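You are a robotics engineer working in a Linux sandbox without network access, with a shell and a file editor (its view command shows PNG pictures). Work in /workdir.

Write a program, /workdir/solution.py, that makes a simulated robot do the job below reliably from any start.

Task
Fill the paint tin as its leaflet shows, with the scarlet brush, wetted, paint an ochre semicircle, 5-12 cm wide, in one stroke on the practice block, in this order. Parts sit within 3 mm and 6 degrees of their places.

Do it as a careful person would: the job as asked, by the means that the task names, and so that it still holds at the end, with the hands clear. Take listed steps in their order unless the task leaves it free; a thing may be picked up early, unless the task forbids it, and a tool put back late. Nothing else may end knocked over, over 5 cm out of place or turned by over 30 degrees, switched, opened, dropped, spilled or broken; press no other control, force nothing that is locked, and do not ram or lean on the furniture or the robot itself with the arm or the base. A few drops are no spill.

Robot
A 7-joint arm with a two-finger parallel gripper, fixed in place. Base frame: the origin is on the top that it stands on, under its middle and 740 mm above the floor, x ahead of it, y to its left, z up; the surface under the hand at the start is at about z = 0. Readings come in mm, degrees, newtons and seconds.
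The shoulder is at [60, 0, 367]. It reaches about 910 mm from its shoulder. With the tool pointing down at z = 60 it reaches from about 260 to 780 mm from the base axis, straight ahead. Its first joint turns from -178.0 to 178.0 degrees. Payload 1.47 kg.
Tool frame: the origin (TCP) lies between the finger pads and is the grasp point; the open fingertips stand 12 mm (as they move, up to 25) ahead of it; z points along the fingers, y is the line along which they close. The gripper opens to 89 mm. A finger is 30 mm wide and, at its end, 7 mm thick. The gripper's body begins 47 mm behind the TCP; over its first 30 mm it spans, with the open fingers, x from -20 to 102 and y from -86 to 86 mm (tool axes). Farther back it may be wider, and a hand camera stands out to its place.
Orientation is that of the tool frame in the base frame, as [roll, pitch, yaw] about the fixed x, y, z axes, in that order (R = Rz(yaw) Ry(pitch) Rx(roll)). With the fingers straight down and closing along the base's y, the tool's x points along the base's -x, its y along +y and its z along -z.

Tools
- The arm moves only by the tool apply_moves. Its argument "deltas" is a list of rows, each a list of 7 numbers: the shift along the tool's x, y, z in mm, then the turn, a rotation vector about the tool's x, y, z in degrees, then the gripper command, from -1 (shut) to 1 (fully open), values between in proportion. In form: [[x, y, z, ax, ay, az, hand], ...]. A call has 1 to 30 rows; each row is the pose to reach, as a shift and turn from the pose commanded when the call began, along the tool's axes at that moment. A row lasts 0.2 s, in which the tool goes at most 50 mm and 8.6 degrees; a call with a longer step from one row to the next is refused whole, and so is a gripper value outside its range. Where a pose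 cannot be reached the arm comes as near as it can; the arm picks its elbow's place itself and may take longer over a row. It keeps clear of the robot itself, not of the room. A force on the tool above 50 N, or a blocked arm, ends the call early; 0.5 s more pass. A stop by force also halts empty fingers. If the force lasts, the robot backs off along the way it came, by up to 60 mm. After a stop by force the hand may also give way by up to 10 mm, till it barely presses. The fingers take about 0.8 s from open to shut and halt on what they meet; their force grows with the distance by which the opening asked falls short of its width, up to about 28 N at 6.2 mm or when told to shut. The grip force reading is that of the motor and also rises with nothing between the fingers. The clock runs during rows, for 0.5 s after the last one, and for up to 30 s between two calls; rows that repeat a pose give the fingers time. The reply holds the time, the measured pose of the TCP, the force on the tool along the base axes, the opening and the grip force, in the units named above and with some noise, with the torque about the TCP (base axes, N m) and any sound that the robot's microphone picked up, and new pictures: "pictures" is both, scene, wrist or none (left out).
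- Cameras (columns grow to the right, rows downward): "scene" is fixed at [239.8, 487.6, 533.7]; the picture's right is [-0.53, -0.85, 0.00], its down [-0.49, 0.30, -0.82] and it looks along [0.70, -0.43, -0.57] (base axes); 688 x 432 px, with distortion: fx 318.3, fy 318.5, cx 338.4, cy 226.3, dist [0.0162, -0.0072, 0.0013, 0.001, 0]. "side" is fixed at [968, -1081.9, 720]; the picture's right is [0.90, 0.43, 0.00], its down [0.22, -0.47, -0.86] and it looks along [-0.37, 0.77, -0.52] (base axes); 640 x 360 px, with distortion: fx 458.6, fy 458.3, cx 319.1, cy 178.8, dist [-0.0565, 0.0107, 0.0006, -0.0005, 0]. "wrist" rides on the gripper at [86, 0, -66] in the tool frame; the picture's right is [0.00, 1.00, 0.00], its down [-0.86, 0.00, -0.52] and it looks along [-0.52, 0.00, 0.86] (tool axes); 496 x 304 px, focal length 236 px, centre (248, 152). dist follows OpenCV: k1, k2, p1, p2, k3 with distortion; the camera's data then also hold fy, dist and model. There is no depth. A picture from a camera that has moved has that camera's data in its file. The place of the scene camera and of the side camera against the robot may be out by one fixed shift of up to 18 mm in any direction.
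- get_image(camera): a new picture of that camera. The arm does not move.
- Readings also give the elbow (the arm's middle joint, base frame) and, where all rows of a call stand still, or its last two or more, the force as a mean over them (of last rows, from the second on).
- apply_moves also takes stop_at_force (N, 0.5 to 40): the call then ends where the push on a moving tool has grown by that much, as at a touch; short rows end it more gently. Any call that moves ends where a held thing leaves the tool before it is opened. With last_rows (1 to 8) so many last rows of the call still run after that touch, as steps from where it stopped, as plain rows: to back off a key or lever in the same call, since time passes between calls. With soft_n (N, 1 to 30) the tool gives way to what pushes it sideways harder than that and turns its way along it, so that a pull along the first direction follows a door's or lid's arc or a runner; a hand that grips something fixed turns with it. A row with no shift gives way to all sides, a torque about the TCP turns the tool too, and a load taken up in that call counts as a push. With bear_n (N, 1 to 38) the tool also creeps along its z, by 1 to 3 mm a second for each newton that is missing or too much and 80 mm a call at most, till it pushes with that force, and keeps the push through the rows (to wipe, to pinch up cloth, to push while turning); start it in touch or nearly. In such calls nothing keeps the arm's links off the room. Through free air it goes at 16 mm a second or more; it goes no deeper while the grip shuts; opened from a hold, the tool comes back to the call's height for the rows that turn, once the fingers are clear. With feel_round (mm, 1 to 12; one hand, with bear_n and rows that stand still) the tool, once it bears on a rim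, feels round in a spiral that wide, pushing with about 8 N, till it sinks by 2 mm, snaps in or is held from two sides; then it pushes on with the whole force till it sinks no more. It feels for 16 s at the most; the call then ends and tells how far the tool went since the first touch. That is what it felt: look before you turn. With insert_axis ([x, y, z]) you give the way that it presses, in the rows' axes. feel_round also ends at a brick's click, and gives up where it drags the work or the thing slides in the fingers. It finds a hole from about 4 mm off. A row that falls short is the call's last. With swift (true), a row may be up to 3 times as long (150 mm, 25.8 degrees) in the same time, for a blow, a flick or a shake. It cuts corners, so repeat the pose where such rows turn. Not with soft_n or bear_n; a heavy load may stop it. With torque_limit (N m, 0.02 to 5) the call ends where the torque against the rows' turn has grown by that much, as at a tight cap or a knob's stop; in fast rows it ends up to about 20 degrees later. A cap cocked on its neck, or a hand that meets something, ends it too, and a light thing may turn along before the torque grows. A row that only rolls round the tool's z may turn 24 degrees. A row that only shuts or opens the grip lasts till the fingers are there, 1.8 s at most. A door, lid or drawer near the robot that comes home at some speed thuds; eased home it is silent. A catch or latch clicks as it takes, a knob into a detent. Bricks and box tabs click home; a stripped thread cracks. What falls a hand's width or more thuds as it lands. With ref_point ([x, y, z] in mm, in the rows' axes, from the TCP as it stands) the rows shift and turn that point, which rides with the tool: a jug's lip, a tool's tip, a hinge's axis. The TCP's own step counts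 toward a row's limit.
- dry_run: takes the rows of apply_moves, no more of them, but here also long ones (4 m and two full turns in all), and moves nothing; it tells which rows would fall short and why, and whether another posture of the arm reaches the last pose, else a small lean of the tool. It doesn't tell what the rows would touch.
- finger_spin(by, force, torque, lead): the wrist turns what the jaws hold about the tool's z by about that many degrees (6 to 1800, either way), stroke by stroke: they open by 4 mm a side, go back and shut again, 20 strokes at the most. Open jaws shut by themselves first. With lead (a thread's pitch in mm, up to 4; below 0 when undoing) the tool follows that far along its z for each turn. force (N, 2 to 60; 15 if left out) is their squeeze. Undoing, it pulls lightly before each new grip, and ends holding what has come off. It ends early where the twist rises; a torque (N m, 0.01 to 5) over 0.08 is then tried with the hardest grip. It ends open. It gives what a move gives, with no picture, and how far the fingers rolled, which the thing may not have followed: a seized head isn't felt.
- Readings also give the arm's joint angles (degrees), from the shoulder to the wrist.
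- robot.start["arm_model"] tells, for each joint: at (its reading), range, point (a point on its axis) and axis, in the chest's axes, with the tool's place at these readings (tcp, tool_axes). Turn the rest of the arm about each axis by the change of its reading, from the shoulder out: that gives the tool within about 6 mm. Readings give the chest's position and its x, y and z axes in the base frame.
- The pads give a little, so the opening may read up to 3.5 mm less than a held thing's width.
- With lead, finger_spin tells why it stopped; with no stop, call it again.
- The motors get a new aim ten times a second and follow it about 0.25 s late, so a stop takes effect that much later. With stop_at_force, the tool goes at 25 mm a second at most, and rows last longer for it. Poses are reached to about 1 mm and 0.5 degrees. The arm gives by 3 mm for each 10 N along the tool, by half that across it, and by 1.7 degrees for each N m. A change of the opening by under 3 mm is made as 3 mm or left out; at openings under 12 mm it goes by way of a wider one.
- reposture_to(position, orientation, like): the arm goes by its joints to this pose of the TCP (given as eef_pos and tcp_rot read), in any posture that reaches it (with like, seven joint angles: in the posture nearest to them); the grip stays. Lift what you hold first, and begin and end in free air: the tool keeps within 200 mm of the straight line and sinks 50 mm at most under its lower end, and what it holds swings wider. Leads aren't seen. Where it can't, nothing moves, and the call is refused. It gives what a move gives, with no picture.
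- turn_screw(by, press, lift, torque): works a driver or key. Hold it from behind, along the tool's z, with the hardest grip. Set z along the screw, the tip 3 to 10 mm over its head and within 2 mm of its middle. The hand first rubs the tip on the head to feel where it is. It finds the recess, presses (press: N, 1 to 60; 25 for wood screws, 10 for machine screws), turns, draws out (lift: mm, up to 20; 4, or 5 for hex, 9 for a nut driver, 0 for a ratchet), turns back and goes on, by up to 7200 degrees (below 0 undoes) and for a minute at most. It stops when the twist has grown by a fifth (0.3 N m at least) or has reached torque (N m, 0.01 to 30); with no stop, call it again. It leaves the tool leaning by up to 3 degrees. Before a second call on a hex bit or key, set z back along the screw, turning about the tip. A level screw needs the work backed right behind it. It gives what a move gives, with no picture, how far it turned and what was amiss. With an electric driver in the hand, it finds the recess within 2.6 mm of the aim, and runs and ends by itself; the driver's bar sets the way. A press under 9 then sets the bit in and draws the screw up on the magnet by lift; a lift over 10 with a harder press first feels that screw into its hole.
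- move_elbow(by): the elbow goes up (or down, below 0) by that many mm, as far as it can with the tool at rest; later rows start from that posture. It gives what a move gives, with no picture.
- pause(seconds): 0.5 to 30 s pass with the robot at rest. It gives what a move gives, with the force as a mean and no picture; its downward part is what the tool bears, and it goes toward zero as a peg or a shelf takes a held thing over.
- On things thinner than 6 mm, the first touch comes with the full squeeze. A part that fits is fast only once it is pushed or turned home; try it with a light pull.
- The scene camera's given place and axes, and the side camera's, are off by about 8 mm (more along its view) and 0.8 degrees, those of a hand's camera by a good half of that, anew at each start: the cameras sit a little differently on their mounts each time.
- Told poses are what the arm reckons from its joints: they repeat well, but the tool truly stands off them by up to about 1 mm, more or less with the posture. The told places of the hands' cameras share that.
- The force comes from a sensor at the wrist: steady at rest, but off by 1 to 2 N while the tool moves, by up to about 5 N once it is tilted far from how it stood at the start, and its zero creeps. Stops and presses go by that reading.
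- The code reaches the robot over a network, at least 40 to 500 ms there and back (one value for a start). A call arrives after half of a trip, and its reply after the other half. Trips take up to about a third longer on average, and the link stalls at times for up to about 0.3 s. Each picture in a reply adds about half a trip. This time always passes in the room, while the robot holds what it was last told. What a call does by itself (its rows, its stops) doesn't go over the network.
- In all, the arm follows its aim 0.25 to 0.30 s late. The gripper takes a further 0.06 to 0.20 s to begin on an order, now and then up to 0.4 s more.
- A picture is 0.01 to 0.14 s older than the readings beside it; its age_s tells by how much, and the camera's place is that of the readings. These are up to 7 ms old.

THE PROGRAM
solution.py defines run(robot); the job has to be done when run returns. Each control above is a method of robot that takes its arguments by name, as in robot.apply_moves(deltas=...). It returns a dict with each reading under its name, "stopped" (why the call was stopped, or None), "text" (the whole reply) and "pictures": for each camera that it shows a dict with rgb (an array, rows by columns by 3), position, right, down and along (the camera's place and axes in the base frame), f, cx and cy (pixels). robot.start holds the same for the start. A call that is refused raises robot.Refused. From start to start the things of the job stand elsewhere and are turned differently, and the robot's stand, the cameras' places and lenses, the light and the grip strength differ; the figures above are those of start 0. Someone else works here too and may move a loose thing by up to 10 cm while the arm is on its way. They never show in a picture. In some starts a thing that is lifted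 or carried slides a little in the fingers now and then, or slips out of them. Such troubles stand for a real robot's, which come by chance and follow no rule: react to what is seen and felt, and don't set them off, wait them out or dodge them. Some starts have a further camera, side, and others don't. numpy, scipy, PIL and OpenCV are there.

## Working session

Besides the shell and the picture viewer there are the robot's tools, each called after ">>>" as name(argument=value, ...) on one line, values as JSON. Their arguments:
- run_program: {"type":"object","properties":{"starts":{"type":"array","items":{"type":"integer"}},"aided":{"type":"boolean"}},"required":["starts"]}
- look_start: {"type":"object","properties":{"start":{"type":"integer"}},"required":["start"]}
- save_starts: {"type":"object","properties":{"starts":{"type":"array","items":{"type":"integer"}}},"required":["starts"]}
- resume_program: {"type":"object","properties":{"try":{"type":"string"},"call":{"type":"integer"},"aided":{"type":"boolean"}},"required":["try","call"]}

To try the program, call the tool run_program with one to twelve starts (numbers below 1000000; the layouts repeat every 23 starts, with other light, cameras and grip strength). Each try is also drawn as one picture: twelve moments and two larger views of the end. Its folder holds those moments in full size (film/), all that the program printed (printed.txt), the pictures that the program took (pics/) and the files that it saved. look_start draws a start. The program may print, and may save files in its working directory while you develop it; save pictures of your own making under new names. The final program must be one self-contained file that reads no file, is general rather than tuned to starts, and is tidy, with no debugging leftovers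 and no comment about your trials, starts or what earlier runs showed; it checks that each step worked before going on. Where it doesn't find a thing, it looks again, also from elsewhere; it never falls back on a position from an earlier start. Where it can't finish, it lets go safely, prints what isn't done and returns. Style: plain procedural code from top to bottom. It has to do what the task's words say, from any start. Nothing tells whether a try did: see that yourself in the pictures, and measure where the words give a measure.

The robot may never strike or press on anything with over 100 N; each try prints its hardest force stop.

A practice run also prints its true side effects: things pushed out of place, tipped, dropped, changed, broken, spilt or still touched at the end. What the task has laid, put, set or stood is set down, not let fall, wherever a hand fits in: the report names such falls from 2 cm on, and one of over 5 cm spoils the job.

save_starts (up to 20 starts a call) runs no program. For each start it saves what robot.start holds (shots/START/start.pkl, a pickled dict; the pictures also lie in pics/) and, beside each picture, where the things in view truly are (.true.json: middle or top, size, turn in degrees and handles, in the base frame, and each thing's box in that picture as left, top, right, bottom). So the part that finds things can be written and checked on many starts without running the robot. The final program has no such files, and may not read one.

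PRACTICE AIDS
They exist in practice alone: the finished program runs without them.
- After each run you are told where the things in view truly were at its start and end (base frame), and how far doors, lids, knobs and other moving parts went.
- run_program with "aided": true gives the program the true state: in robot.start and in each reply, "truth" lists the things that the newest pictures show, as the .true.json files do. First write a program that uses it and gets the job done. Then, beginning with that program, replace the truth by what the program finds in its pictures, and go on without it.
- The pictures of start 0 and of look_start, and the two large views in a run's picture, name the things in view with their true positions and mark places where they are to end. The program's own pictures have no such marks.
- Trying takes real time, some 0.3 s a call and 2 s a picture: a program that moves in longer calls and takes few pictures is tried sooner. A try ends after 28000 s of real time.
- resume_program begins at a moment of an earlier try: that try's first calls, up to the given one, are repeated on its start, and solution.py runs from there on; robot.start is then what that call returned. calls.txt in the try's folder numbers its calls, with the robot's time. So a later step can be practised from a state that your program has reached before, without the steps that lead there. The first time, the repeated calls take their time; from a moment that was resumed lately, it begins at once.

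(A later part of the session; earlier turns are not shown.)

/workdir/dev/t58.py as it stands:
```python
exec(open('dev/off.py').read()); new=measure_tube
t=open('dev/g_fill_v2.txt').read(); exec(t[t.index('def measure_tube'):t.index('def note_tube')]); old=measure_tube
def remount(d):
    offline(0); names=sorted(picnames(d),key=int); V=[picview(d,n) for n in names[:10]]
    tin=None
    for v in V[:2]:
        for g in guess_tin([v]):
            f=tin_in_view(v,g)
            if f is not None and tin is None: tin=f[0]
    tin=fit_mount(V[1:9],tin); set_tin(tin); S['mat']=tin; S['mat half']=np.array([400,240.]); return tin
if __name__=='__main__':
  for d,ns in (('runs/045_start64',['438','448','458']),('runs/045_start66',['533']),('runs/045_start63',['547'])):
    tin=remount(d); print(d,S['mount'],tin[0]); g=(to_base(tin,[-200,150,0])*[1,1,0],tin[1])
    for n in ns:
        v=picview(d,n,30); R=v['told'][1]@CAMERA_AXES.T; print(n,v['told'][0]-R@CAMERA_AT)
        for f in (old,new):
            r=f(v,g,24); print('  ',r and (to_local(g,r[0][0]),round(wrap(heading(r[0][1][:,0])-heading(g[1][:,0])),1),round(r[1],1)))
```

>>> run_program(starts=[441,171,172,173,174,175,176,177,178,179,180,181], aided=false)

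```text
start 441: the program ran to its end; ended at 1373 s after 640 calls; force stops 0; side effects: none; picture: runs/103_start441/film.png
truly, at the start (base frame, mm): studio paint tin middle [227.0, 415.0, 17.0], turned -91.0 degrees; lemon yellow whole pan middle [150.0, 785.0, 18.0], turned 30.0 degrees; yellow ochre whole pan middle [212.0, 551.0, 18.0], turned 108.0 degrees; orange whole pan middle [431.0, 302.0, 18.0], turned -9.0 degrees; cadmium red whole pan middle [276.0, 562.0, 18.0], turned 91.0 degrees; rose whole pan middle [147.0, 558.0, 18.0], turned 40.0 degrees; violet whole pan middle [253.0, 784.0, 18.0], turned -153.0 degrees; cobalt blue whole pan middle [416.0, 664.0, 18.0], turned 107.0 degrees; turquoise whole pan middle [130.0, 707.0, 10.0], turned 166.0 degrees; sap green whole pan middle [244.0, 687.0, 18.0], turned 178.0 degrees; burnt umber whole pan middle [224.0, 600.0, 18.0], turned -64.0 degrees; lamp black whole pan middle [131.0, 502.0, 12.0], turned -51.0 degrees; chinese white whole pan middle [447.0, 559.0, 18.0], turned -12.0 degrees; travel brush tube middle [380.0, 613.0, 24.0], turned -91.0 degrees; scarlet brush middle [313.0, 139.0, 27.0], turned 89.0 degrees; practice block middle [214.0, 210.0, 16.0], turned -91.0 degrees
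truly, at the end (base frame, mm): studio paint tin middle [227.0, 415.0, 17.0], turned -91.0 degrees; lemon yellow whole pan middle [264.0, 474.0, 22.0], turned 89.0 degrees; yellow ochre whole pan middle [263.0, 450.0, 22.0], turned 89.0 degrees; orange whole pan middle [263.0, 427.0, 22.0], turned 89.0 degrees; cadmium red whole pan middle [263.0, 403.0, 22.0], turned -91.0 degrees; rose whole pan middle [263.0, 379.0, 22.0], turned -91.0 degrees; violet whole pan middle [262.0, 355.0, 22.0], turned -91.0 degrees; cobalt blue whole pan middle [218.0, 474.0, 22.0], turned 89.0 degrees; turquoise whole pan middle [218.0, 451.0, 22.0], turned 89.0 degrees; sap green whole pan middle [217.0, 427.0, 22.0], turned 89.0 degrees; burnt umber whole pan middle [217.0, 403.0, 22.0], turned 89.0 degrees; lamp black whole pan middle [217.0, 380.0, 22.0], turned 89.0 degrees; chinese white whole pan middle [216.0, 355.0, 22.0], turned 89.0 degrees; travel brush tube middle [181.0, 416.0, 21.0], turned -91.0 degrees; scarlet brush middle [312.0, 139.0, 27.0], turned 88.0 degrees; practice block middle [214.0, 210.0, 16.0], turned -91.0 degrees
Trying again: the pan did not show as it was
Trying again: the tip did not meet the paint where it should
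Trying again: the brush did not take up enough paint
The tin is filled and the semicircle is painted.

start 171: the program ran to its end; ended at 1150 s after 540 calls; force stops 0; side effects: none; picture: runs/103_start171/film.png
truly, at the start (base frame, mm): studio paint tin middle [469.0, 195.0, 17.0], turned -136.0 degrees; lemon yellow whole pan middle [662.0, 419.0, 18.0], turned -168.0 degrees; yellow ochre whole pan middle [511.0, 460.0, 6.0], turned -31.0 degrees; orange whole pan middle [644.0, 164.0, 18.0], turned -49.0 degrees; cadmium red whole pan middle [718.0, 300.0, 18.0], turned -71.0 degrees; rose whole pan middle [550.0, 397.0, 15.0], turned 32.0 degrees; violet whole pan middle [398.0, 261.0, 12.0], turned 72.0 degrees; cobalt blue whole pan middle [805.0, 321.0, 18.0], turned -1.0 degrees; turquoise whole pan middle [555.0, 297.0, 18.0], turned 31.0 degrees; sap green whole pan middle [712.0, 456.0, 18.0], turned -3.0 degrees; burnt umber whole pan middle [575.0, 339.0, 18.0], turned -90.0 degrees; lamp black whole pan middle [509.0, 327.0, 18.0], turned -25.0 degrees; chinese white whole pan middle [731.0, 145.0, 18.0], turned -174.0 degrees; travel brush tube middle [718.0, 225.0, 24.0], turned -136.0 degrees; scarlet brush middle [332.0, -60.0, 27.0], turned 44.0 degrees; practice block middle [314.0, 61.0, 16.0], turned -136.0 degrees
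truly, at the end (base frame, mm): studio paint tin middle [469.0, 195.0, 17.0], turned -136.0 degrees; lemon yellow whole pan middle [538.0, 210.0, 22.0], turned -136.0 degrees; yellow ochre whole pan middle [521.0, 194.0, 22.0], turned -136.0 degrees; orange whole pan middle [503.0, 177.0, 22.0], turned -136.0 degrees; cadmium red whole pan middle [485.0, 161.0, 22.0], turned 44.0 degrees; rose whole pan middle [468.0, 144.0, 22.0], turned -136.0 degrees; violet whole pan middle [451.0, 127.0, 22.0], turned 44.0 degrees; cobalt blue whole pan middle [506.0, 243.0, 22.0], turned 43.0 degrees; turquoise whole pan middle [489.0, 227.0, 22.0], turned 43.0 degrees; sap green whole pan middle [471.0, 210.0, 22.0], turned 44.0 degrees; burnt umber whole pan middle [454.0, 194.0, 22.0], turned 44.0 degrees; lamp black whole pan middle [437.0, 177.0, 22.0], turned -136.0 degrees; chinese white whole pan middle [420.0, 161.0, 22.0], turned 44.0 degrees; travel brush tube middle [438.0, 228.0, 20.0], turned -136.0 degrees; scarlet brush middle [332.0, -59.0, 27.0], turned 44.0 degrees; practice block middle [314.0, 61.0, 16.0], turned -136.0 degrees
Trying again: the pan did not show as it was
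Trying again: the brush did not take up enough paint
The tin is filled and the semicircle is painted.

start 172: the program ran to its end; ended at 904 s after 487 calls; force stops 0; side effects: none; picture: runs/103_start172/film.png
truly, at the start (base frame, mm): studio paint tin middle [417.0, 92.0, 17.0], turned -135.0 degrees; lemon yellow whole pan middle [700.0, 358.0, 18.0], turned -97.0 degrees; yellow ochre whole pan middle [581.0, 257.0, 18.0], turned -102.0 degrees; orange whole pan middle [629.0, 47.0, 18.0], turned 128.0 degrees; cadmium red whole pan middle [770.0, 216.0, 18.0], turned 165.0 degrees; rose whole pan middle [475.0, 283.0, 12.0], turned 43.0 degrees; violet whole pan middle [229.0, 120.0, 6.0], turned -113.0 degrees; cobalt blue whole pan middle [716.0, 201.0, 18.0], turned -3.0 degrees; turquoise whole pan middle [676.0, 310.0, 18.0], turned -144.0 degrees; sap green whole pan middle [484.0, 417.0, 6.0], turned -18.0 degrees; burnt umber whole pan middle [413.0, 372.0, 6.0], turned -114.0 degrees; lamp black whole pan middle [665.0, 404.0, 18.0], turned -69.0 degrees; chinese white whole pan middle [629.0, 138.0, 18.0], turned -40.0 degrees; travel brush tube middle [665.0, 127.0, 24.0], turned -135.0 degrees; scarlet brush middle [286.0, -166.0, 27.0], turned 45.0 degrees; practice block middle [265.0, -46.0, 16.0], turned -135.0 degrees
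truly, at the end (base frame, mm): studio paint tin middle [417.0, 92.0, 17.0], turned -135.0 degrees; lemon yellow whole pan middle [484.0, 109.0, 22.0], turned -136.0 degrees; yellow ochre whole pan middle [467.0, 92.0, 22.0], turned -135.0 degrees; orange whole pan middle [451.0, 76.0, 22.0], turned -135.0 degrees; cadmium red whole pan middle [434.0, 59.0, 22.0], turned 45.0 degrees; rose whole pan middle [417.0, 42.0, 22.0], turned 45.0 degrees; violet whole pan middle [400.0, 25.0, 22.0], turned -135.0 degrees; cobalt blue whole pan middle [451.0, 141.0, 22.0], turned 45.0 degrees; turquoise whole pan middle [434.0, 124.0, 22.0], turned -135.0 degrees; sap green whole pan middle [418.0, 108.0, 22.0], turned 45.0 degrees; burnt umber whole pan middle [401.0, 91.0, 22.0], turned 45.0 degrees; lamp black whole pan middle [384.0, 74.0, 22.0], turned -135.0 degrees; chinese white whole pan middle [367.0, 57.0, 22.0], turned -135.0 degrees; travel brush tube middle [384.0, 124.0, 21.0], turned -135.0 degrees; scarlet brush middle [286.0, -168.0, 27.0], turned 133.0 degrees; practice block middle [265.0, -46.0, 16.0], turned -135.0 degrees
The tin is filled and the semicircle is painted.

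start 173: the program ran to its end; ended at 966 s after 515 calls; force stops 0; side effects: none; picture: runs/103_start173/film.png
truly, at the start (base frame, mm): studio paint tin middle [509.0, -184.0, 17.0], turned -45.0 degrees; lemon yellow whole pan middle [315.0, -36.0, 18.0], turned 124.0 degrees; yellow ochre whole pan middle [392.0, -32.0, 18.0], turned 62.0 degrees; orange whole pan middle [423.0, 23.0, 18.0], turned 138.0 degrees; cadmium red whole pan middle [450.0, 148.0, 18.0], turned -131.0 degrees; rose whole pan middle [296.0, 51.0, 18.0], turned 26.0 degrees; violet whole pan middle [306.0, -133.0, 10.0], turned -95.0 degrees; cobalt blue whole pan middle [320.0, 136.0, 18.0], turned -96.0 degrees; turquoise whole pan middle [231.0, 35.0, 18.0], turned 149.0 degrees; sap green whole pan middle [190.0, -201.0, 6.0], turned -172.0 degrees; burnt umber whole pan middle [191.0, -137.0, 6.0], turned -119.0 degrees; lamp black whole pan middle [239.0, -167.0, 6.0], turned 177.0 degrees; chinese white whole pan middle [563.0, 51.0, 18.0], turned 113.0 degrees; travel brush tube middle [474.0, 64.0, 24.0], turned -45.0 degrees; scarlet brush middle [767.0, -315.0, 27.0], turned 135.0 degrees; practice block middle [647.0, -336.0, 16.0], turned -45.0 degrees
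truly, at the end (base frame, mm): studio paint tin middle [508.0, -184.0, 17.0], turned -45.0 degrees; lemon yellow whole pan middle [491.0, -116.0, 22.0], turned 135.0 degrees; yellow ochre whole pan middle [508.0, -133.0, 22.0], turned 135.0 degrees; orange whole pan middle [525.0, -150.0, 22.0], turned 135.0 degrees; cadmium red whole pan middle [542.0, -167.0, 22.0], turned 135.0 degrees; rose whole pan middle [559.0, -183.0, 22.0], turned -45.0 degrees; violet whole pan middle [576.0, -200.0, 22.0], turned -45.0 degrees; cobalt blue whole pan middle [459.0, -149.0, 22.0], turned -45.0 degrees; turquoise whole pan middle [476.0, -166.0, 22.0], turned -45.0 degrees; sap green whole pan middle [493.0, -183.0, 22.0], turned -45.0 degrees; burnt umber whole pan middle [510.0, -200.0, 22.0], turned 135.0 degrees; lamp black whole pan middle [527.0, -216.0, 22.0], turned 134.0 degrees; chinese white whole pan middle [543.0, -233.0, 22.0], turned 135.0 degrees; travel brush tube middle [476.0, -217.0, 20.0], turned -45.0 degrees; scarlet brush middle [767.0, -315.0, 27.0], turned 135.0 degrees; practice block middle [647.0, -336.0, 16.0], turned -45.0 degrees
Trying again: it did not go into its place
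Trying again: the arm stopped on its way (the held thing left the tool; the commanded pose is now the measured one)
Trying again: the pan did not show as it was
The tin is filled and the semicircle is painted.

start 174: the program ran to its end; ended at 912 s after 469 calls; force stops 0; side effects: none; picture: runs/103_start174/film.png
truly, at the start (base frame, mm): studio paint tin middle [230.0, 360.0, 17.0], turned -90.0 degrees; lemon yellow whole pan middle [252.0, 695.0, 18.0], turned 169.0 degrees; yellow ochre whole pan middle [132.0, 610.0, 12.0], turned -139.0 degrees; orange whole pan middle [431.0, 549.0, 18.0], turned -162.0 degrees; cadmium red whole pan middle [463.0, 608.0, 18.0], turned -114.0 degrees; rose whole pan middle [161.0, 505.0, 18.0], turned 41.0 degrees; violet whole pan middle [238.0, 580.0, 18.0], turned 78.0 degrees; cobalt blue whole pan middle [435.0, 657.0, 18.0], turned 22.0 degrees; turquoise whole pan middle [208.0, 723.0, 18.0], turned 32.0 degrees; sap green whole pan middle [160.0, 704.0, 18.0], turned -124.0 degrees; burnt umber whole pan middle [181.0, 652.0, 18.0], turned 158.0 degrees; lamp black whole pan middle [227.0, 645.0, 18.0], turned -23.0 degrees; chinese white whole pan middle [415.0, 488.0, 18.0], turned 149.0 degrees; travel brush tube middle [381.0, 560.0, 24.0], turned -90.0 degrees; scarlet brush middle [320.0, 85.0, 27.0], turned 90.0 degrees; practice block middle [220.0, 155.0, 16.0], turned -90.0 degrees
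truly, at the end (base frame, mm): studio paint tin middle [230.0, 360.0, 17.0], turned -90.0 degrees; lemon yellow whole pan middle [265.0, 420.0, 22.0], turned 90.0 degrees; yellow ochre whole pan middle [266.0, 396.0, 22.0], turned 90.0 degrees; orange whole pan middle [265.0, 371.0, 22.0], turned -90.0 degrees; cadmium red whole pan middle [266.0, 348.0, 22.0], turned 90.0 degrees; rose whole pan middle [266.0, 324.0, 22.0], turned -90.0 degrees; violet whole pan middle [266.0, 300.0, 22.0], turned -90.0 degrees; cobalt blue whole pan middle [219.0, 420.0, 22.0], turned 90.0 degrees; turquoise whole pan middle [219.0, 396.0, 22.0], turned 90.0 degrees; sap green whole pan middle [219.0, 372.0, 22.0], turned -90.0 degrees; burnt umber whole pan middle [219.0, 348.0, 22.0], turned -90.0 degrees; lamp black whole pan middle [219.0, 324.0, 22.0], turned -90.0 degrees; chinese white whole pan middle [219.0, 300.0, 22.0], turned 90.0 degrees; travel brush tube middle [184.0, 359.0, 20.0], turned -90.0 degrees; scarlet brush middle [319.0, 85.0, 27.0], turned 92.0 degrees; practice block middle [220.0, 155.0, 16.0], turned -90.0 degrees
The tin is filled and the semicircle is painted.

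start 175: the program ran to its end; ended at 1108 s after 500 calls; force stops 0; side effects: none; picture: runs/103_start175/film.png
truly, at the start (base frame, mm): studio paint tin middle [230.0, 410.0, 17.0], turned -90.0 degrees; lemon yellow whole pan middle [259.0, 586.0, 18.0], turned -14.0 degrees; yellow ochre whole pan middle [174.0, 787.0, 18.0], turned 66.0 degrees; orange whole pan middle [482.0, 433.0, 10.0], turned 6.0 degrees; cadmium red whole pan middle [355.0, 697.0, 18.0], turned 29.0 degrees; rose whole pan middle [132.0, 606.0, 10.0], turned -7.0 degrees; violet whole pan middle [177.0, 678.0, 18.0], turned 28.0 degrees; cobalt blue whole pan middle [262.0, 777.0, 18.0], turned -131.0 degrees; turquoise whole pan middle [251.0, 672.0, 18.0], turned 18.0 degrees; sap green whole pan middle [90.0, 344.0, 6.0], turned 46.0 degrees; burnt umber whole pan middle [192.0, 585.0, 18.0], turned 73.0 degrees; lamp black whole pan middle [99.0, 727.0, 6.0], turned 50.0 degrees; chinese white whole pan middle [312.0, 530.0, 18.0], turned 42.0 degrees; travel brush tube middle [380.0, 610.0, 24.0], turned -90.0 degrees; scarlet brush middle [320.0, 135.0, 27.0], turned 90.0 degrees; practice block middle [220.0, 205.0, 16.0], turned -90.0 degrees
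truly, at the end (base frame, mm): studio paint tin middle [230.0, 410.0, 17.0], turned -90.0 degrees; lemon yellow whole pan middle [266.0, 470.0, 22.0], turned -90.0 degrees; yellow ochre whole pan middle [266.0, 446.0, 22.0], turned 90.0 degrees; orange whole pan middle [266.0, 422.0, 22.0], turned 90.0 degrees; cadmium red whole pan middle [266.0, 398.0, 22.0], turned 90.0 degrees; rose whole pan middle [266.0, 374.0, 22.0], turned -90.0 degrees; violet whole pan middle [266.0, 350.0, 22.0], turned -90.0 degrees; cobalt blue whole pan middle [220.0, 470.0, 22.0], turned 90.0 degrees; turquoise whole pan middle [220.0, 445.0, 22.0], turned 90.0 degrees; sap green whole pan middle [220.0, 422.0, 22.0], turned 90.0 degrees; burnt umber whole pan middle [221.0, 398.0, 22.0], turned -90.0 degrees; lamp black whole pan middle [221.0, 374.0, 22.0], turned 90.0 degrees; chinese white whole pan middle [221.0, 350.0, 22.0], turned -90.0 degrees; travel brush tube middle [184.0, 410.0, 20.0], turned -90.0 degrees; scarlet brush middle [320.0, 135.0, 27.0], turned 91.0 degrees; practice block middle [220.0, 205.0, 16.0], turned -90.0 degrees
The tin is filled and the semicircle is painted.

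start 176: the program ran to its end; ended at 1137 s after 602 calls; force stops 0; side effects: none; picture: runs/103_start176/film.png
truly, at the start (base frame, mm): studio paint tin middle [241.0, 354.0, 17.0], turned -89.0 degrees; lemon yellow whole pan middle [259.0, 739.0, 18.0], turned 170.0 degrees; yellow ochre whole pan middle [254.0, 499.0, 18.0], turned 24.0 degrees; orange whole pan middle [339.0, 518.0, 18.0], turned 148.0 degrees; cadmium red whole pan middle [342.0, 737.0, 18.0], turned -51.0 degrees; rose whole pan middle [219.0, 699.0, 18.0], turned 163.0 degrees; violet whole pan middle [148.0, 592.0, 14.0], turned -96.0 degrees; cobalt blue whole pan middle [279.0, 654.0, 18.0], turned 89.0 degrees; turquoise whole pan middle [46.0, 587.0, 6.0], turned -63.0 degrees; sap green whole pan middle [145.0, 440.0, 13.0], turned -75.0 degrees; burnt umber whole pan middle [81.0, 255.0, 6.0], turned -100.0 degrees; lamp black whole pan middle [172.0, 495.0, 18.0], turned 90.0 degrees; chinese white whole pan middle [421.0, 559.0, 18.0], turned -174.0 degrees; travel brush tube middle [389.0, 556.0, 24.0], turned -89.0 degrees; scarlet brush middle [335.0, 80.0, 27.0], turned 91.0 degrees; practice block middle [234.0, 149.0, 16.0], turned -89.0 degrees
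truly, at the end (base frame, mm): studio paint tin middle [242.0, 354.0, 17.0], turned -89.0 degrees; lemon yellow whole pan middle [277.0, 414.0, 22.0], turned 91.0 degrees; yellow ochre whole pan middle [277.0, 391.0, 22.0], turned 91.0 degrees; orange whole pan middle [278.0, 366.0, 22.0], turned 91.0 degrees; cadmium red whole pan middle [278.0, 342.0, 22.0], turned 91.0 degrees; rose whole pan middle [278.0, 319.0, 22.0], turned -89.0 degrees; violet whole pan middle [279.0, 295.0, 22.0], turned 91.0 degrees; cobalt blue whole pan middle [231.0, 414.0, 22.0], turned 91.0 degrees; turquoise whole pan middle [231.0, 389.0, 22.0], turned -90.0 degrees; sap green whole pan middle [232.0, 366.0, 22.0], turned 91.0 degrees; burnt umber whole pan middle [232.0, 342.0, 22.0], turned 91.0 degrees; lamp black whole pan middle [233.0, 318.0, 22.0], turned -89.0 degrees; chinese white whole pan middle [233.0, 295.0, 22.0], turned 91.0 degrees; travel brush tube middle [196.0, 353.0, 20.0], turned -90.0 degrees; scarlet brush middle [335.0, 81.0, 27.0], turned 91.0 degrees; practice block middle [234.0, 149.0, 16.0], turned -89.0 degrees
The tin is filled and the semicircle is painted.

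start 177: the program ran to its end; ended at 843 s after 443 calls; force stops 0; side effects: none; picture: runs/103_start177/film.png
truly, at the start (base frame, mm): studio paint tin middle [230.0, 310.0, 17.0], turned -90.0 degrees; lemon yellow whole pan middle [256.0, 654.0, 18.0], turned 124.0 degrees; yellow ochre whole pan middle [117.0, 274.0, 6.0], turned 175.0 degrees; orange whole pan middle [454.0, 400.0, 18.0], turned 172.0 degrees; cadmium red whole pan middle [412.0, 589.0, 18.0], turned 127.0 degrees; rose whole pan middle [203.0, 460.0, 18.0], turned -7.0 degrees; violet whole pan middle [48.0, 567.0, 6.0], turned -6.0 degrees; cobalt blue whole pan middle [264.0, 421.0, 18.0], turned 97.0 degrees; turquoise whole pan middle [251.0, 610.0, 18.0], turned -96.0 degrees; sap green whole pan middle [197.0, 659.0, 18.0], turned 137.0 degrees; burnt umber whole pan middle [158.0, 504.0, 18.0], turned -78.0 degrees; lamp black whole pan middle [96.0, 585.0, 6.0], turned 129.0 degrees; chinese white whole pan middle [446.0, 498.0, 18.0], turned -20.0 degrees; travel brush tube middle [380.0, 510.0, 24.0], turned -90.0 degrees; scarlet brush middle [320.0, 35.0, 27.0], turned 90.0 degrees; practice block middle [220.0, 105.0, 16.0], turned -90.0 degrees
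truly, at the end (base frame, mm): studio paint tin middle [230.0, 309.0, 17.0], turned -90.0 degrees; lemon yellow whole pan middle [266.0, 369.0, 22.0], turned 90.0 degrees; yellow ochre whole pan middle [266.0, 345.0, 22.0], turned -90.0 degrees; orange whole pan middle [267.0, 321.0, 22.0], turned 90.0 degrees; cadmium red whole pan middle [267.0, 297.0, 22.0], turned -90.0 degrees; rose whole pan middle [267.0, 273.0, 22.0], turned -90.0 degrees; violet whole pan middle [267.0, 250.0, 22.0], turned -89.0 degrees; cobalt blue whole pan middle [220.0, 368.0, 22.0], turned -89.0 degrees; turquoise whole pan middle [220.0, 344.0, 22.0], turned -90.0 degrees; sap green whole pan middle [221.0, 321.0, 22.0], turned 90.0 degrees; burnt umber whole pan middle [220.0, 297.0, 22.0], turned 90.0 degrees; lamp black whole pan middle [221.0, 274.0, 22.0], turned 91.0 degrees; chinese white whole pan middle [221.0, 249.0, 22.0], turned 90.0 degrees; travel brush tube middle [184.0, 309.0, 21.0], turned -90.0 degrees; scarlet brush middle [320.0, 33.0, 27.0], turned 91.0 degrees; practice block middle [220.0, 105.0, 16.0], turned -90.0 degrees
The tin is filled and the semicircle is painted.

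start 178: the program ran to its end; ended at 943 s after 508 calls; force stops 0; side effects: none; picture: runs/103_start178/film.png
truly, at the start (base frame, mm): studio paint tin middle [509.0, -184.0, 17.0], turned -45.0 degrees; lemon yellow whole pan middle [415.0, -227.0, 6.0], turned 38.0 degrees; yellow ochre whole pan middle [341.0, -147.0, 14.0], turned -83.0 degrees; orange whole pan middle [555.0, 91.0, 18.0], turned -176.0 degrees; cadmium red whole pan middle [397.0, 31.0, 18.0], turned 126.0 degrees; rose whole pan middle [366.0, -57.0, 18.0], turned -82.0 degrees; violet whole pan middle [286.0, -24.0, 18.0], turned 152.0 degrees; cobalt blue whole pan middle [453.0, 168.0, 18.0], turned 57.0 degrees; turquoise whole pan middle [236.0, -140.0, 6.0], turned 132.0 degrees; sap green whole pan middle [493.0, -352.0, 6.0], turned -107.0 degrees; burnt umber whole pan middle [218.0, -206.0, 6.0], turned 137.0 degrees; lamp black whole pan middle [288.0, 47.0, 18.0], turned 88.0 degrees; chinese white whole pan middle [513.0, 130.0, 18.0], turned -176.0 degrees; travel brush tube middle [474.0, 64.0, 24.0], turned -45.0 degrees; scarlet brush middle [767.0, -315.0, 27.0], turned 135.0 degrees; practice block middle [647.0, -336.0, 16.0], turned -45.0 degrees
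truly, at the end (base frame, mm): studio paint tin middle [509.0, -184.0, 17.0], turned -45.0 degrees; lemon yellow whole pan middle [493.0, -117.0, 22.0], turned 135.0 degrees; yellow ochre whole pan middle [510.0, -134.0, 22.0], turned 135.0 degrees; orange whole pan middle [526.0, -151.0, 22.0], turned -45.0 degrees; cadmium red whole pan middle [543.0, -167.0, 22.0], turned -44.0 degrees; rose whole pan middle [560.0, -184.0, 22.0], turned -45.0 degrees; violet whole pan middle [577.0, -201.0, 22.0], turned 135.0 degrees; cobalt blue whole pan middle [460.0, -150.0, 22.0], turned -45.0 degrees; turquoise whole pan middle [477.0, -166.0, 22.0], turned -45.0 degrees; sap green whole pan middle [494.0, -183.0, 22.0], turned 135.0 degrees; burnt umber whole pan middle [510.0, -199.0, 22.0], turned 135.0 degrees; lamp black whole pan middle [528.0, -217.0, 22.0], turned -45.0 degrees; chinese white whole pan middle [544.0, -233.0, 22.0], turned 135.0 degrees; travel brush tube middle [476.0, -217.0, 21.0], turned -45.0 degrees; scarlet brush middle [768.0, -317.0, 27.0], turned 135.0 degrees; practice block middle [647.0, -336.0, 16.0], turned -45.0 degrees
Trying again: the arm stopped on its way (the held thing left the tool; the commanded pose is now the measured one)
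Trying again: the arm stopped on its way (the held thing left the tool; the commanded pose is now the measured one)
The tin is filled and the semicircle is painted.

start 179: the program ran to its end; ended at 1265 s after 572 calls; force stops 0; side effects: none; picture: runs/103_start179/film.png
truly, at the start (base frame, mm): studio paint tin middle [505.0, 238.0, 17.0], turned 0.0 degrees; lemon yellow whole pan middle [273.0, 193.0, 18.0], turned 37.0 degrees; yellow ochre whole pan middle [137.0, 220.0, 18.0], turned -92.0 degrees; orange whole pan middle [385.0, 371.0, 18.0], turned 55.0 degrees; cadmium red whole pan middle [136.0, 275.0, 18.0], turned 65.0 degrees; rose whole pan middle [402.0, 134.0, 10.0], turned 65.0 degrees; violet whole pan middle [336.0, 213.0, 18.0], turned -174.0 degrees; cobalt blue whole pan middle [110.0, 341.0, 18.0], turned -176.0 degrees; turquoise whole pan middle [352.0, -43.0, 6.0], turned -135.0 degrees; sap green whole pan middle [671.0, 99.0, 6.0], turned 16.0 degrees; burnt umber whole pan middle [461.0, 127.0, 6.0], turned -23.0 degrees; lamp black whole pan middle [211.0, 155.0, 18.0], turned 84.0 degrees; chinese white whole pan middle [329.0, 351.0, 18.0], turned -114.0 degrees; travel brush tube middle [305.0, 388.0, 24.0], turned 0.0 degrees; scarlet brush middle [780.0, 327.0, 27.0], turned 180.0 degrees; practice block middle [710.0, 227.0, 16.0], turned 0.0 degrees
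truly, at the end (base frame, mm): studio paint tin middle [505.0, 237.0, 17.0], turned 0.0 degrees; lemon yellow whole pan middle [445.0, 273.0, 22.0], turned 180.0 degrees; yellow ochre whole pan middle [469.0, 273.0, 22.0], turned 0.0 degrees; orange whole pan middle [492.0, 273.0, 22.0], turned 180.0 degrees; cadmium red whole pan middle [517.0, 273.0, 22.0], turned 0.0 degrees; rose whole pan middle [540.0, 273.0, 22.0], turned 180.0 degrees; violet whole pan middle [565.0, 273.0, 22.0], turned 180.0 degrees; cobalt blue whole pan middle [446.0, 227.0, 22.0], turned 0.0 degrees; turquoise whole pan middle [469.0, 227.0, 22.0], turned 0.0 degrees; sap green whole pan middle [493.0, 227.0, 22.0], turned 179.0 degrees; burnt umber whole pan middle [517.0, 227.0, 22.0], turned 180.0 degrees; lamp black whole pan middle [541.0, 227.0, 22.0], turned 0.0 degrees; chinese white whole pan middle [564.0, 227.0, 22.0], turned -180.0 degrees; travel brush tube middle [504.0, 192.0, 21.0], turned 0.0 degrees; scarlet brush middle [783.0, 325.0, 27.0], turned -167.0 degrees; practice block middle [710.0, 227.0, 16.0], turned 0.0 degrees
Trying again: the fingers met something on the way down
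Trying again: the thing slipped out of the fingers
Trying again: the brush did not take up enough paint
The tin is filled and the semicircle is painted.

start 180: the program ran to its end; ended at 828 s after 444 calls; force stops 0; side effects: none; picture: runs/103_start180/film.png
truly, at the start (base frame, mm): studio paint tin middle [237.0, 349.0, 17.0], turned -92.0 degrees; lemon yellow whole pan middle [224.0, 501.0, 18.0], turned 78.0 degrees; yellow ochre whole pan middle [177.0, 716.0, 18.0], turned 31.0 degrees; orange whole pan middle [447.0, 267.0, 18.0], turned -155.0 degrees; cadmium red whole pan middle [393.0, 667.0, 18.0], turned 90.0 degrees; rose whole pan middle [66.0, 592.0, 6.0], turned 170.0 degrees; violet whole pan middle [89.0, 504.0, 6.0], turned -96.0 degrees; cobalt blue whole pan middle [345.0, 690.0, 18.0], turned -10.0 degrees; turquoise whole pan middle [157.0, 612.0, 15.0], turned 68.0 degrees; sap green whole pan middle [208.0, 660.0, 18.0], turned 59.0 degrees; burnt umber whole pan middle [235.0, 601.0, 18.0], turned -37.0 degrees; lamp black whole pan middle [196.0, 551.0, 18.0], turned 60.0 degrees; chinese white whole pan middle [345.0, 471.0, 18.0], turned 10.0 degrees; travel brush tube middle [395.0, 543.0, 24.0], turned -92.0 degrees; scarlet brush middle [316.0, 71.0, 27.0], turned 88.0 degrees; practice block middle [219.0, 145.0, 16.0], turned -92.0 degrees
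truly, at the end (base frame, mm): studio paint tin middle [237.0, 347.0, 17.0], turned -92.0 degrees; lemon yellow whole pan middle [275.0, 405.0, 22.0], turned 88.0 degrees; yellow ochre whole pan middle [274.0, 381.0, 22.0], turned -92.0 degrees; orange whole pan middle [273.0, 357.0, 22.0], turned 87.0 degrees; cadmium red whole pan middle [272.0, 333.0, 22.0], turned -92.0 degrees; rose whole pan middle [272.0, 309.0, 22.0], turned 88.0 degrees; violet whole pan middle [271.0, 286.0, 22.0], turned 88.0 degrees; cobalt blue whole pan middle [230.0, 406.0, 22.0], turned -92.0 degrees; turquoise whole pan middle [229.0, 383.0, 22.0], turned 88.0 degrees; sap green whole pan middle [228.0, 359.0, 22.0], turned 87.0 degrees; burnt umber whole pan middle [226.0, 335.0, 22.0], turned 88.0 degrees; lamp black whole pan middle [225.0, 311.0, 22.0], turned -92.0 degrees; chinese white whole pan middle [224.0, 288.0, 22.0], turned -92.0 degrees; travel brush tube middle [191.0, 349.0, 21.0], turned -92.0 degrees; scarlet brush middle [316.0, 72.0, 27.0], turned 88.0 degrees; practice block middle [219.0, 145.0, 16.0], turned -92.0 degrees
The tin is filled and the semicircle is painted.

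start 181: the program ran to its end; ended at 1099 s after 528 calls; force stops 0; side effects: none; picture: runs/103_start181/film.png
truly, at the start (base frame, mm): studio paint tin middle [453.0, 127.0, 17.0], turned -135.0 degrees; lemon yellow whole pan middle [577.0, 305.0, 18.0], turned 44.0 degrees; yellow ochre whole pan middle [592.0, 403.0, 12.0], turned -132.0 degrees; orange whole pan middle [755.0, 132.0, 18.0], turned 37.0 degrees; cadmium red whole pan middle [779.0, 312.0, 18.0], turned 168.0 degrees; rose whole pan middle [717.0, 355.0, 18.0], turned 166.0 degrees; violet whole pan middle [269.0, 139.0, 6.0], turned -167.0 degrees; cobalt blue whole pan middle [616.0, 240.0, 18.0], turned 19.0 degrees; turquoise whole pan middle [634.0, 351.0, 18.0], turned 91.0 degrees; sap green whole pan middle [653.0, 456.0, 14.0], turned -133.0 degrees; burnt umber whole pan middle [323.0, 139.0, 10.0], turned 135.0 degrees; lamp black whole pan middle [389.0, 214.0, 10.0], turned -75.0 degrees; chinese white whole pan middle [637.0, -34.0, 13.0], turned 101.0 degrees; travel brush tube middle [700.0, 162.0, 24.0], turned -135.0 degrees; scarlet brush middle [322.0, -131.0, 27.0], turned 45.0 degrees; practice block middle [301.0, -11.0, 16.0], turned -135.0 degrees
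truly, at the end (base frame, mm): studio paint tin middle [453.0, 127.0, 17.0], turned -135.0 degrees; lemon yellow whole pan middle [521.0, 144.0, 22.0], turned 45.0 degrees; yellow ochre whole pan middle [504.0, 127.0, 22.0], turned -135.0 degrees; orange whole pan middle [487.0, 111.0, 22.0], turned 45.0 degrees; cadmium red whole pan middle [470.0, 94.0, 22.0], turned -135.0 degrees; rose whole pan middle [453.0, 77.0, 22.0], turned -135.0 degrees; violet whole pan middle [436.0, 60.0, 22.0], turned 45.0 degrees; cobalt blue whole pan middle [488.0, 176.0, 22.0], turned 45.0 degrees; turquoise whole pan middle [471.0, 160.0, 22.0], turned 45.0 degrees; sap green whole pan middle [454.0, 143.0, 22.0], turned -135.0 degrees; burnt umber whole pan middle [437.0, 126.0, 22.0], turned -135.0 degrees; lamp black whole pan middle [421.0, 110.0, 22.0], turned -135.0 degrees; chinese white whole pan middle [403.0, 92.0, 22.0], turned 45.0 degrees; travel brush tube middle [420.0, 160.0, 20.0], turned -135.0 degrees; scarlet brush middle [322.0, -130.0, 27.0], turned 44.0 degrees; practice block middle [301.0, -11.0, 16.0], turned -135.0 degrees
The tin is filled and the semicircle is painted.
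```

```bash
cd /workdir; python3 dev/review.py 103; cat dev/p/h_paint.py
```

```text
171 figures (w x h mm): [(79.0, 48.5)] rgb [161. 100.  18.]
172 figures (w x h mm): [(77.5, 47.5)] rgb [205. 155.  71.]
173 figures (w x h mm): [(77.0, 46.5)] rgb [201. 161.  76.]
174 figures (w x h mm): [(78.0, 48.5)] rgb [205. 148.  49.]
175 figures (w x h mm): [(79.5, 47.5)] rgb [171. 122.  32.]
176 figures (w x h mm): [(77.5, 48.5)] rgb [202. 136.  31.]
177 figures (w x h mm): [(75.0, 47.5)] rgb [197. 145.  47.]
178 figures (w x h mm): [(75.5, 45.5)] rgb [213. 170.  80.]
179 figures (w x h mm): [(73.0, 43.0)] rgb [197. 168. 101.]
180 figures (w x h mm): [(74.0, 47.0)] rgb [252. 210. 109.]
181 figures (w x h mm): [(80.5, 47.0)] rgb [204. 141.  39.]
441 figures (w x h mm): [(75.0, 44.5)] rgb [244. 197. 101.]
# ---------------------------------------------------------------- painting
#
# A hold on the brush is (side, tilt, aside, ahead, lever): side 0 has the camera towards the handle's end
# and 180 towards the tip, and tilt is the tool's tilt at which the brush lies level. Under a push of a few
# newtons the brush pivots between the pads, about a point that lies aside and ahead of the TCP and a
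# lever's length from the tip. So the tip is kept on a surface by rolling the hand steadily about that
# point, by the "feed".

def brush_tool(hold, tip, yaw, slope, feed=0.0):
    """The tool's pose with the brush's tip at a point and its handle rising at a slope towards yaw."""
    side, tilt, aside, ahead, lever = hold
    sign = -1 if side else 1
    R = hand_down(yaw + side, tilt + (slope + feed) * sign)
    return tip + about_z(yaw) @ about_y(-slope) @ [lever, 0, 0] + R @ [aside * sign, 0, -ahead], R


def pivoted(hold, feed):
    side, tilt, *pivot = hold
    return side, tilt + feed * (-1 if side else 1), *pivot


def on_brush(hold, along, across=(0,)):
    """Points of the held brush in the tool's frame, by their distances from its tip and from its axis."""
    return to_local(brush_tool(hold, np.zeros(3), 0, 0), grid_points(along, across, (0,)))


def brush_balls(hold):
    along = np.arange(0, 201, 12.5)
    return np.c_[on_brush(hold, along), np.minimum(along / 3, 5)]


def keep_brush(hold):
    S["hold"], S["load"] = hold, brush_balls(hold)


def measure_brush(view):
    """Note how far the brush has slid in the fingers, by where its scarlet handle begins."""
    along = np.arange(30, 62, 0.25)
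    points = to_base(tool_pose(), on_brush(S["hold"], along, np.arange(-2, 2.1, 0.5)))
    rgb = seen_at(view, points)[0].reshape(len(along), -1, 3)
    redness = np.median((rgb[..., 0] - rgb[..., 1]) / (rgb.sum(axis=2) + 30), axis=1)
    rise = gaussian_filter1d(redness, 4, order=1)
    if rise.max() < 0.012:
        raise Trouble("the brush does not show in the fingers as it should")
    keep_brush((*S["hold"][:4], S["hold"][4] + FERRULE_END - along[rise.argmax()]))


def lying_brush_tool(hold, pose, level):
    return brush_tool(hold, to_base(pose, [-100, 0, level]), heading(pose[1][:, 0]), 0)


def steepening_feed(hold):
    """The feed that brings the brush as near the fingers' direction as it can be pressed."""
    return hold[1] - 45


def steepening_path(hold, yaw, slope):
    """Each path is a list of (tip, slope, feed). This one presses the handle's end on a free place."""
    tip = S["free place"] + 2.5 * UP - about_z(yaw) @ about_y(-slope) @ [200, 0, 0]
    return [(tip, slope, feed) for feed in np.linspace(0, steepening_feed(hold) - 1.5, 16)]


def dipping_path(hold, yaw, slope):
    return [(S["cup"][0] - about_z(yaw) @ [11, 0, 0] + UP * 30, slope, 0)]


def rubbing_path(hold, yaw, slope):
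    return [(to_base(well_pose(OCHRE), [0, 5 * np.sin(k * np.pi / 4), PAN[2]]), slope, feed)
            for k, feed in enumerate(np.linspace(2, RUB_FEED + 1, 73))]


def chatter(path, yaw):
    """How apt the tip is to hop, as it does where a steep brush is pushed along."""
    return max(-(b[0] - a[0]) @ about_z(yaw)[:, 0] / (np.linalg.norm(b[0] - a[0]) + 0.1) * np.tan(np.radians(a[1]))
               for a, b in zip(path, path[1:] + path[-1:]))


def paper_frame(place):
    """A frame at a place on the practice block, which faces the way that the tin does."""
    centre, R = S["block"]
    R = R @ about_z(180 * (R[:, 0] @ S["tin"][1][:, 0] < 0))
    return to_base((centre, R), [*place, PAPER_TOP]), R


def stroke_path(hold, yaw, slope):
    """The semicircle, gone round in the smoothest way."""
    angles = np.linspace(0, np.pi, 10)
    figure = np.r_[np.c_[-np.cos(angles), np.sin(angles), 0 * angles], grid_points((0.33, -0.33, -1), (0,), (0,))]
    paths = []
    for mirror, order in itertools.product((1, -1), (1, -1)):
        tips = FIGURE_RADIUS * (figure[::order] * [mirror, 1, 1] - [0, 0.5, 0])
        tips = to_base(paper_frame(S["figure place"]), tips)
        run = np.r_[0, np.cumsum(np.linalg.norm(np.diff(tips, axis=0), axis=1))]
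        landing = [(tips[0], slope, feed) for feed in (-6, -3, 0)]
        paths.append(landing + [(tip, slope + (LAST_SLOPE - slope) * part, 3 + (STROKE_FEED - 3) * part)
                                for tip, part in zip(tips, run / run[-1])])
    return min(paths, key=lambda path: chatter(path, yaw))


# For each stage: its path, the slopes that suit it, and the height from which the brush comes down.
STAGES = {"steepen": (steepening_path, (-25, -21), HOVER), "dip": (dipping_path, (50, 45, 55), CUP_TOP + 20),
          "rub": (rubbing_path, (40, 35), HOVER), "stroke": (stroke_path, (27, 31, 35, 39), HOVER)}


def plan_stage(name, hold):
    """The direction and slope of the brush in which the arm best does a stage, or None."""
    path_for, slopes, top = STAGES[name]
    load, plans = brush_balls(hold), []
    for slope, yaw in itertools.product(slopes, range(0, 360, 20)):
        path = path_for(hold, yaw, slope)
        poses = [brush_tool(hold, tip, yaw, *rest) for tip, *rest in path]
        checked = poses[::len(poses) // 17 + 1] + [poses[-1], (poses[-1][0] + 30 * UP, poses[-1][1])]
        raised = load[to_base(poses[0], load[:, :3])[:, 2] > top + 20]
        room = min(hand_room(*pose, 10, ("clutter",), raised) for pose in checked)
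        reach = plan_reach(*poses[0], 10, (), load, top) if room > 3 else None
        end = reach and follow_poses(reach["hover"], checked, 10, ("clutter",), room=1, margin=8)
        if end is not None and within_limits(reach["hover"], 8):
            cost = awkwardness(reach["hover"]) + awkwardness(end) + 3 * abs(slopes[0] - slope) + 2 * max(0, 20 - room)
            cost += 80 * chatter(path, yaw) * (name == "stroke")
            plans.append({**reach, "yaw": yaw, "slope": slope, "start": path[0][0], "poses": poses, "cost": cost})
    return min(plans, key=lambda plan: plan["cost"] + 0.5 * effort(plan["hover"]), default=None)


def brush_grips(places):
    """The ways to take the brush at distances from its tip, each as deep in the fingers as the floor allows."""
    level, plans = brush_level(), []
    for along, side, tilt in itertools.product(places, (180, 0), (0, 10, 19, 22, 26, 31)):
        floor = max(*levels_near(to_base(S["brush"], [along - 100, 0, 0]), 20), 0 if brush_on_rests() else level - 5)
        aside = 15 - tilt / 6
        grip, lever = (side, -tilt if side else tilt, aside), along - aside
        p, R = lying_brush_tool((*grip, tip_ahead(10), lever), S["brush"], level)
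        depth = min(12, (p[2] - lowest(R, 10) - floor - 1.5) / -R[2, 2])
        hold = *grip, tip_ahead(10) - depth, lever
        reach = plan_reach(*lying_brush_tool(hold, S["brush"], level), 30, ("brush",), brush_balls(hold))
        if depth > 1 and reach is not None:
            cost = 2 * awkwardness(reach["hover"]) + 3 * (12 - depth) + abs(along - BRUSH_GRIP)
            plans.append({**reach, "hold": hold, "cost": cost})
    return plans


def painting_grips():
    """Choose a blank place on the block: the grips, with the tip in the camera's sight, that do for all stages."""
    grips = [plan for plan in brush_grips([BRUSH_GRIP]) if plan["hold"][0] == 180]
    blank = [place for place in FIGURE_PLACES if place not in S["figures"]]
    for place in sorted(blank, key=lambda place: abs(np.linalg.norm(paper_frame(place)[0] - S["shoulder"]) - 600)):
        S["figure place"], plans = place, []
        for plan in grips:
            stages = [plan_stage(name, pivoted(plan["hold"], steepening_feed(plan["hold"]) + feed))
                      for name, feed in (("dip", 0), ("rub", 0), ("stroke", RUB_FEED))]
            if all(stages):
                plans.append({**plan, "cost": plan["cost"] + sum(stage["cost"] for stage in stages)})
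        if plans:
            return plans
    raise Trouble("no blank place on the block can be painted on")


def brush_on_rests():
    x, y, _ = to_local(S["brush home"], S["brush"][0])
    return abs(x) < 30 and abs(y) < 5 and S["brush"][1][:, 0] @ S["brush home"][1][:, 0] > 0.99


def brush_level():
    """The height of the brush's middle: on its rests, or on the highest things on both sides of its balance."""
    if brush_on_rests():
        return BRUSH_LEVEL
    along = range(-95, 96, 10)
    points = to_base(S["brush"], grid_points(along, (0,), (0,)))
    floor = {x: TRAY_TOP if on_tin(point) else levels_near(point, 0)[0] for x, point in zip(along, points)}
    return 5 + max(np.interp(-10, (a, b), (floor[a], floor[b])) for a in along for b in along if a < -10 < b)


def take_brush(plans):
    if not plans:
        raise Trouble("no way to hold the brush")
    plan = min(plans, key=lambda option: option["cost"])
    score, pose = refine_thing("brush", [hover_over(plan)], S["brush"], brush_level())
    if score < 0.45 or abs(to_local(S["brush"], pose[0])[1]) > 4:
        raise Trouble("the brush is no longer as it was")
    drop_box("brush")
    take(plan, 9.7)
    S["held"] = "brush"
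    keep_brush(plan["hold"])


def go_to_stage(name):
    plan = plan_stage(name, S["hold"])
    carry_to(plan)
    return plan


def steepen_brush():
    """Pivot the brush in the fingers, so that its tip points more nearly the way that they do."""
    plans = []
    for S["free place"] in free_places(60)[S["chance"].integers(3):39:3]:
        plans.append(plan_stage("steepen", S["hold"]))
    plan = min(filter(None, plans), key=lambda option: option["cost"], default=None)
    carry_to(plan)
    if move_to(*plan["poses"][0], 8, stop_at_force=8) or run_rows(plan["poses"], stop_at_force=15):
        raise Trouble("the brush did not pivot")
    keep_brush(pivoted(S["hold"], steepening_feed(S["hold"])))
    withdraw()


def wet_brush():
    plan = go_to_stage("dip")
    p, R = plan["tool"]
    move_to(p + plan["lift"], R)
    if move_to(p, R, 5, stop_at_force=4):
        raise Trouble("the brush met something in the cup")
    command("pause", seconds=1.5)
    check_hold()
    withdraw(10)


def lift_brush(feed, level):
    keep_brush(pivoted(S["hold"], feed))
    move_by(UP * (HOVER - level + 3), 8)
    S["way out"] = None


def take_up_paint():
    """Feel for the ochre paint with the tip, and rub on it."""
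    find_tin_again()
    plan = go_to_stage("rub")
    measure_brush(look())
    yaw, slope = plan["yaw"], plan["slope"]
    path = rubbing_path(S["hold"], yaw, slope)
    high = touch_down(*brush_tool(S["hold"], path[0][0], yaw, slope), 2, 9)
    if abs(high) > 8:
        raise Trouble("the tip did not meet the paint where it should")
    keep_brush(pivoted(S["hold"], -np.degrees(high / S["hold"][4] / np.cos(np.radians(slope)))))
    for first in range(0, len(path), 25):
        run_rows([brush_tool(S["hold"], tip, yaw, *rest) for tip, *rest in path[first:first + 25]], stop_at_force=15)
    lift_brush(RUB_FEED, WELL_FLOOR + 2 * PAN[2])


def tuft_is_ochre(view):
    """Whether the held brush's tuft shows a strong yellow, against the white of the block."""
    points = to_base(tool_pose(), on_brush(S["hold"], TUFT + np.arange(-4, 4.1, 0.5), np.arange(-4, 4.1, 0.5)))
    tuft = seen_at(view, points)[0] / S["white"]
    paper = seen_at(view, level_grid(S["block"], -BLOCK, BLOCK, PAPER_TOP, 3))[0].mean(axis=2)
    return np.percentile(tuft[:, 0] - tuft[:, 2], 85) > 0.45 * np.percentile(paper, 75)


def make_stroke():
    """The whole figure in one slow call, from above the paper to above it again."""
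    view = find_again("block", 230)
    measure_brush(view)
    if not tuft_is_ochre(view):
        raise Trouble("the brush did not take up enough paint")
    plan = go_to_stage("stroke")
    poses, S["figures"][S["figure place"]] = plan["poses"], plan["start"]
    stopped = run_rows(poses + [(poses[-1][0] + 8 * UP, poses[-1][1])], stop_at_force=20)
    lift_brush(STROKE_FEED - 1, PAPER_TOP)
    if stopped:
        raise Trouble("the stroke was cut short")


def plan_laying(hold, pose, level):
    """How to lay the brush down at a pose, or None. Where the hand cannot tilt enough, it is pressed level there."""
    side, level_at, *pivot = hold
    for lean in sorted(range(-45, 46), key=abs):
        tool = lying_brush_tool((side, level_at + lean, *pivot), pose, level)
        reach = plan_reach(*tool, 26, ("brush",), brush_balls(hold))
        if reach is not None and hand_room(*tool, 10, ("clutter", "brush")) > 1:
            return {**reach, "pose": pose, "force": 11 if lean else 4}
    return None


def plan_return(hold):
    """How to lay the brush on its rests with the fingers between them, or None."""
    along = hold[2] + hold[4]
    home = to_base(S["brush home"], [np.clip(along, 93, 123) - along, 0, 0]), S["brush home"][1]
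    return plan_laying(hold, home, BRUSH_LEVEL)


def return_brush():
    """Lay the brush on its rests; where its hold does not allow that, on a free place, to be taken anew."""
    plan = plan_return(S["hold"])
    for place in free_places(100):
        plan = plan or plan_laying(S["hold"], (place * [1, 1, 0], S["brush home"][1]), place[2] + 15)
    carry_to(plan)
    touch_down(*plan["tool"], plan["force"], 1.5)
    let_go(26)
    set_thing("brush", plan["pose"])


def put_brush_away():
    """See that the brush lies on its rests, and put it there if it does not."""
    find_again("brush", 200)
    if brush_on_rests():
        return True
    take_brush([plan for plan in brush_grips([BRUSH_GRIP, 72, 130]) if plan_return(plan["hold"])])
    return_brush()
    return False


def is_one_line(rgb, excused):
    """Whether a picture, at a pixel to the mm, shows a closed line of paint over 5 cm wide, and unbroken.

    Where the tip has hopped, the line has a gap, a neck, or a narrow dark spot where its parts overlap.
    """
    line = warmth(rgb) > np.percentile(warmth(rgb)[~excused], 15) + 0.06
    core = distance_transform_edt(np.pad(line | excused, 1))[1:-1, 1:-1] > 4.5
    enclosed = binary_fill_holes(core) & ~line & ~excused
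    if enclosed.sum() < 80 or np.count_nonzero(line.sum(axis=0) > 3) < 55:
        return False
    density = np.log(np.median(rgb[enclosed, 1]) / (cv2.GaussianBlur(rgb[..., 1], (0, 0), 0.6) + 1))
    broad = cv2.morphologyEx(density, cv2.MORPH_OPEN, cv2.getStructuringElement(cv2.MORPH_ELLIPSE, (11, 11)))
    spots = density - broad > 0.47 * np.maximum(broad, np.median(density[core & ~excused]))
    return np.sum(spots & core & ~excused) < 4


def semicircle_shows():
    """Look at the last figure on the block. Its two ends may overlap."""
    place, start = list(S["figures"].items())[-1]
    set_opening(89)
    view = find_again("block", 230)
    points = level_grid(paper_frame(place), (-42, -30), (42, 30), 0, 1)
    rgb, visible = seen_at(view, points)
    return is_one_line(rgb, ~visible | (np.linalg.norm(points - start, axis=2) < 17))


def paint():
    """One try at the semicircle, on a blank place of the block: True once it shows there."""
    if S["figures"] and semicircle_shows():
        return True
    find_again("block", 230)
    find_again("cup", 190)
    if not put_brush_away():
        return False
    take_brush(painting_grips())
    steepen_brush()
    wet_brush()
    take_up_paint()
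    make_stroke()
    return_brush()
    return semicircle_shows()
```

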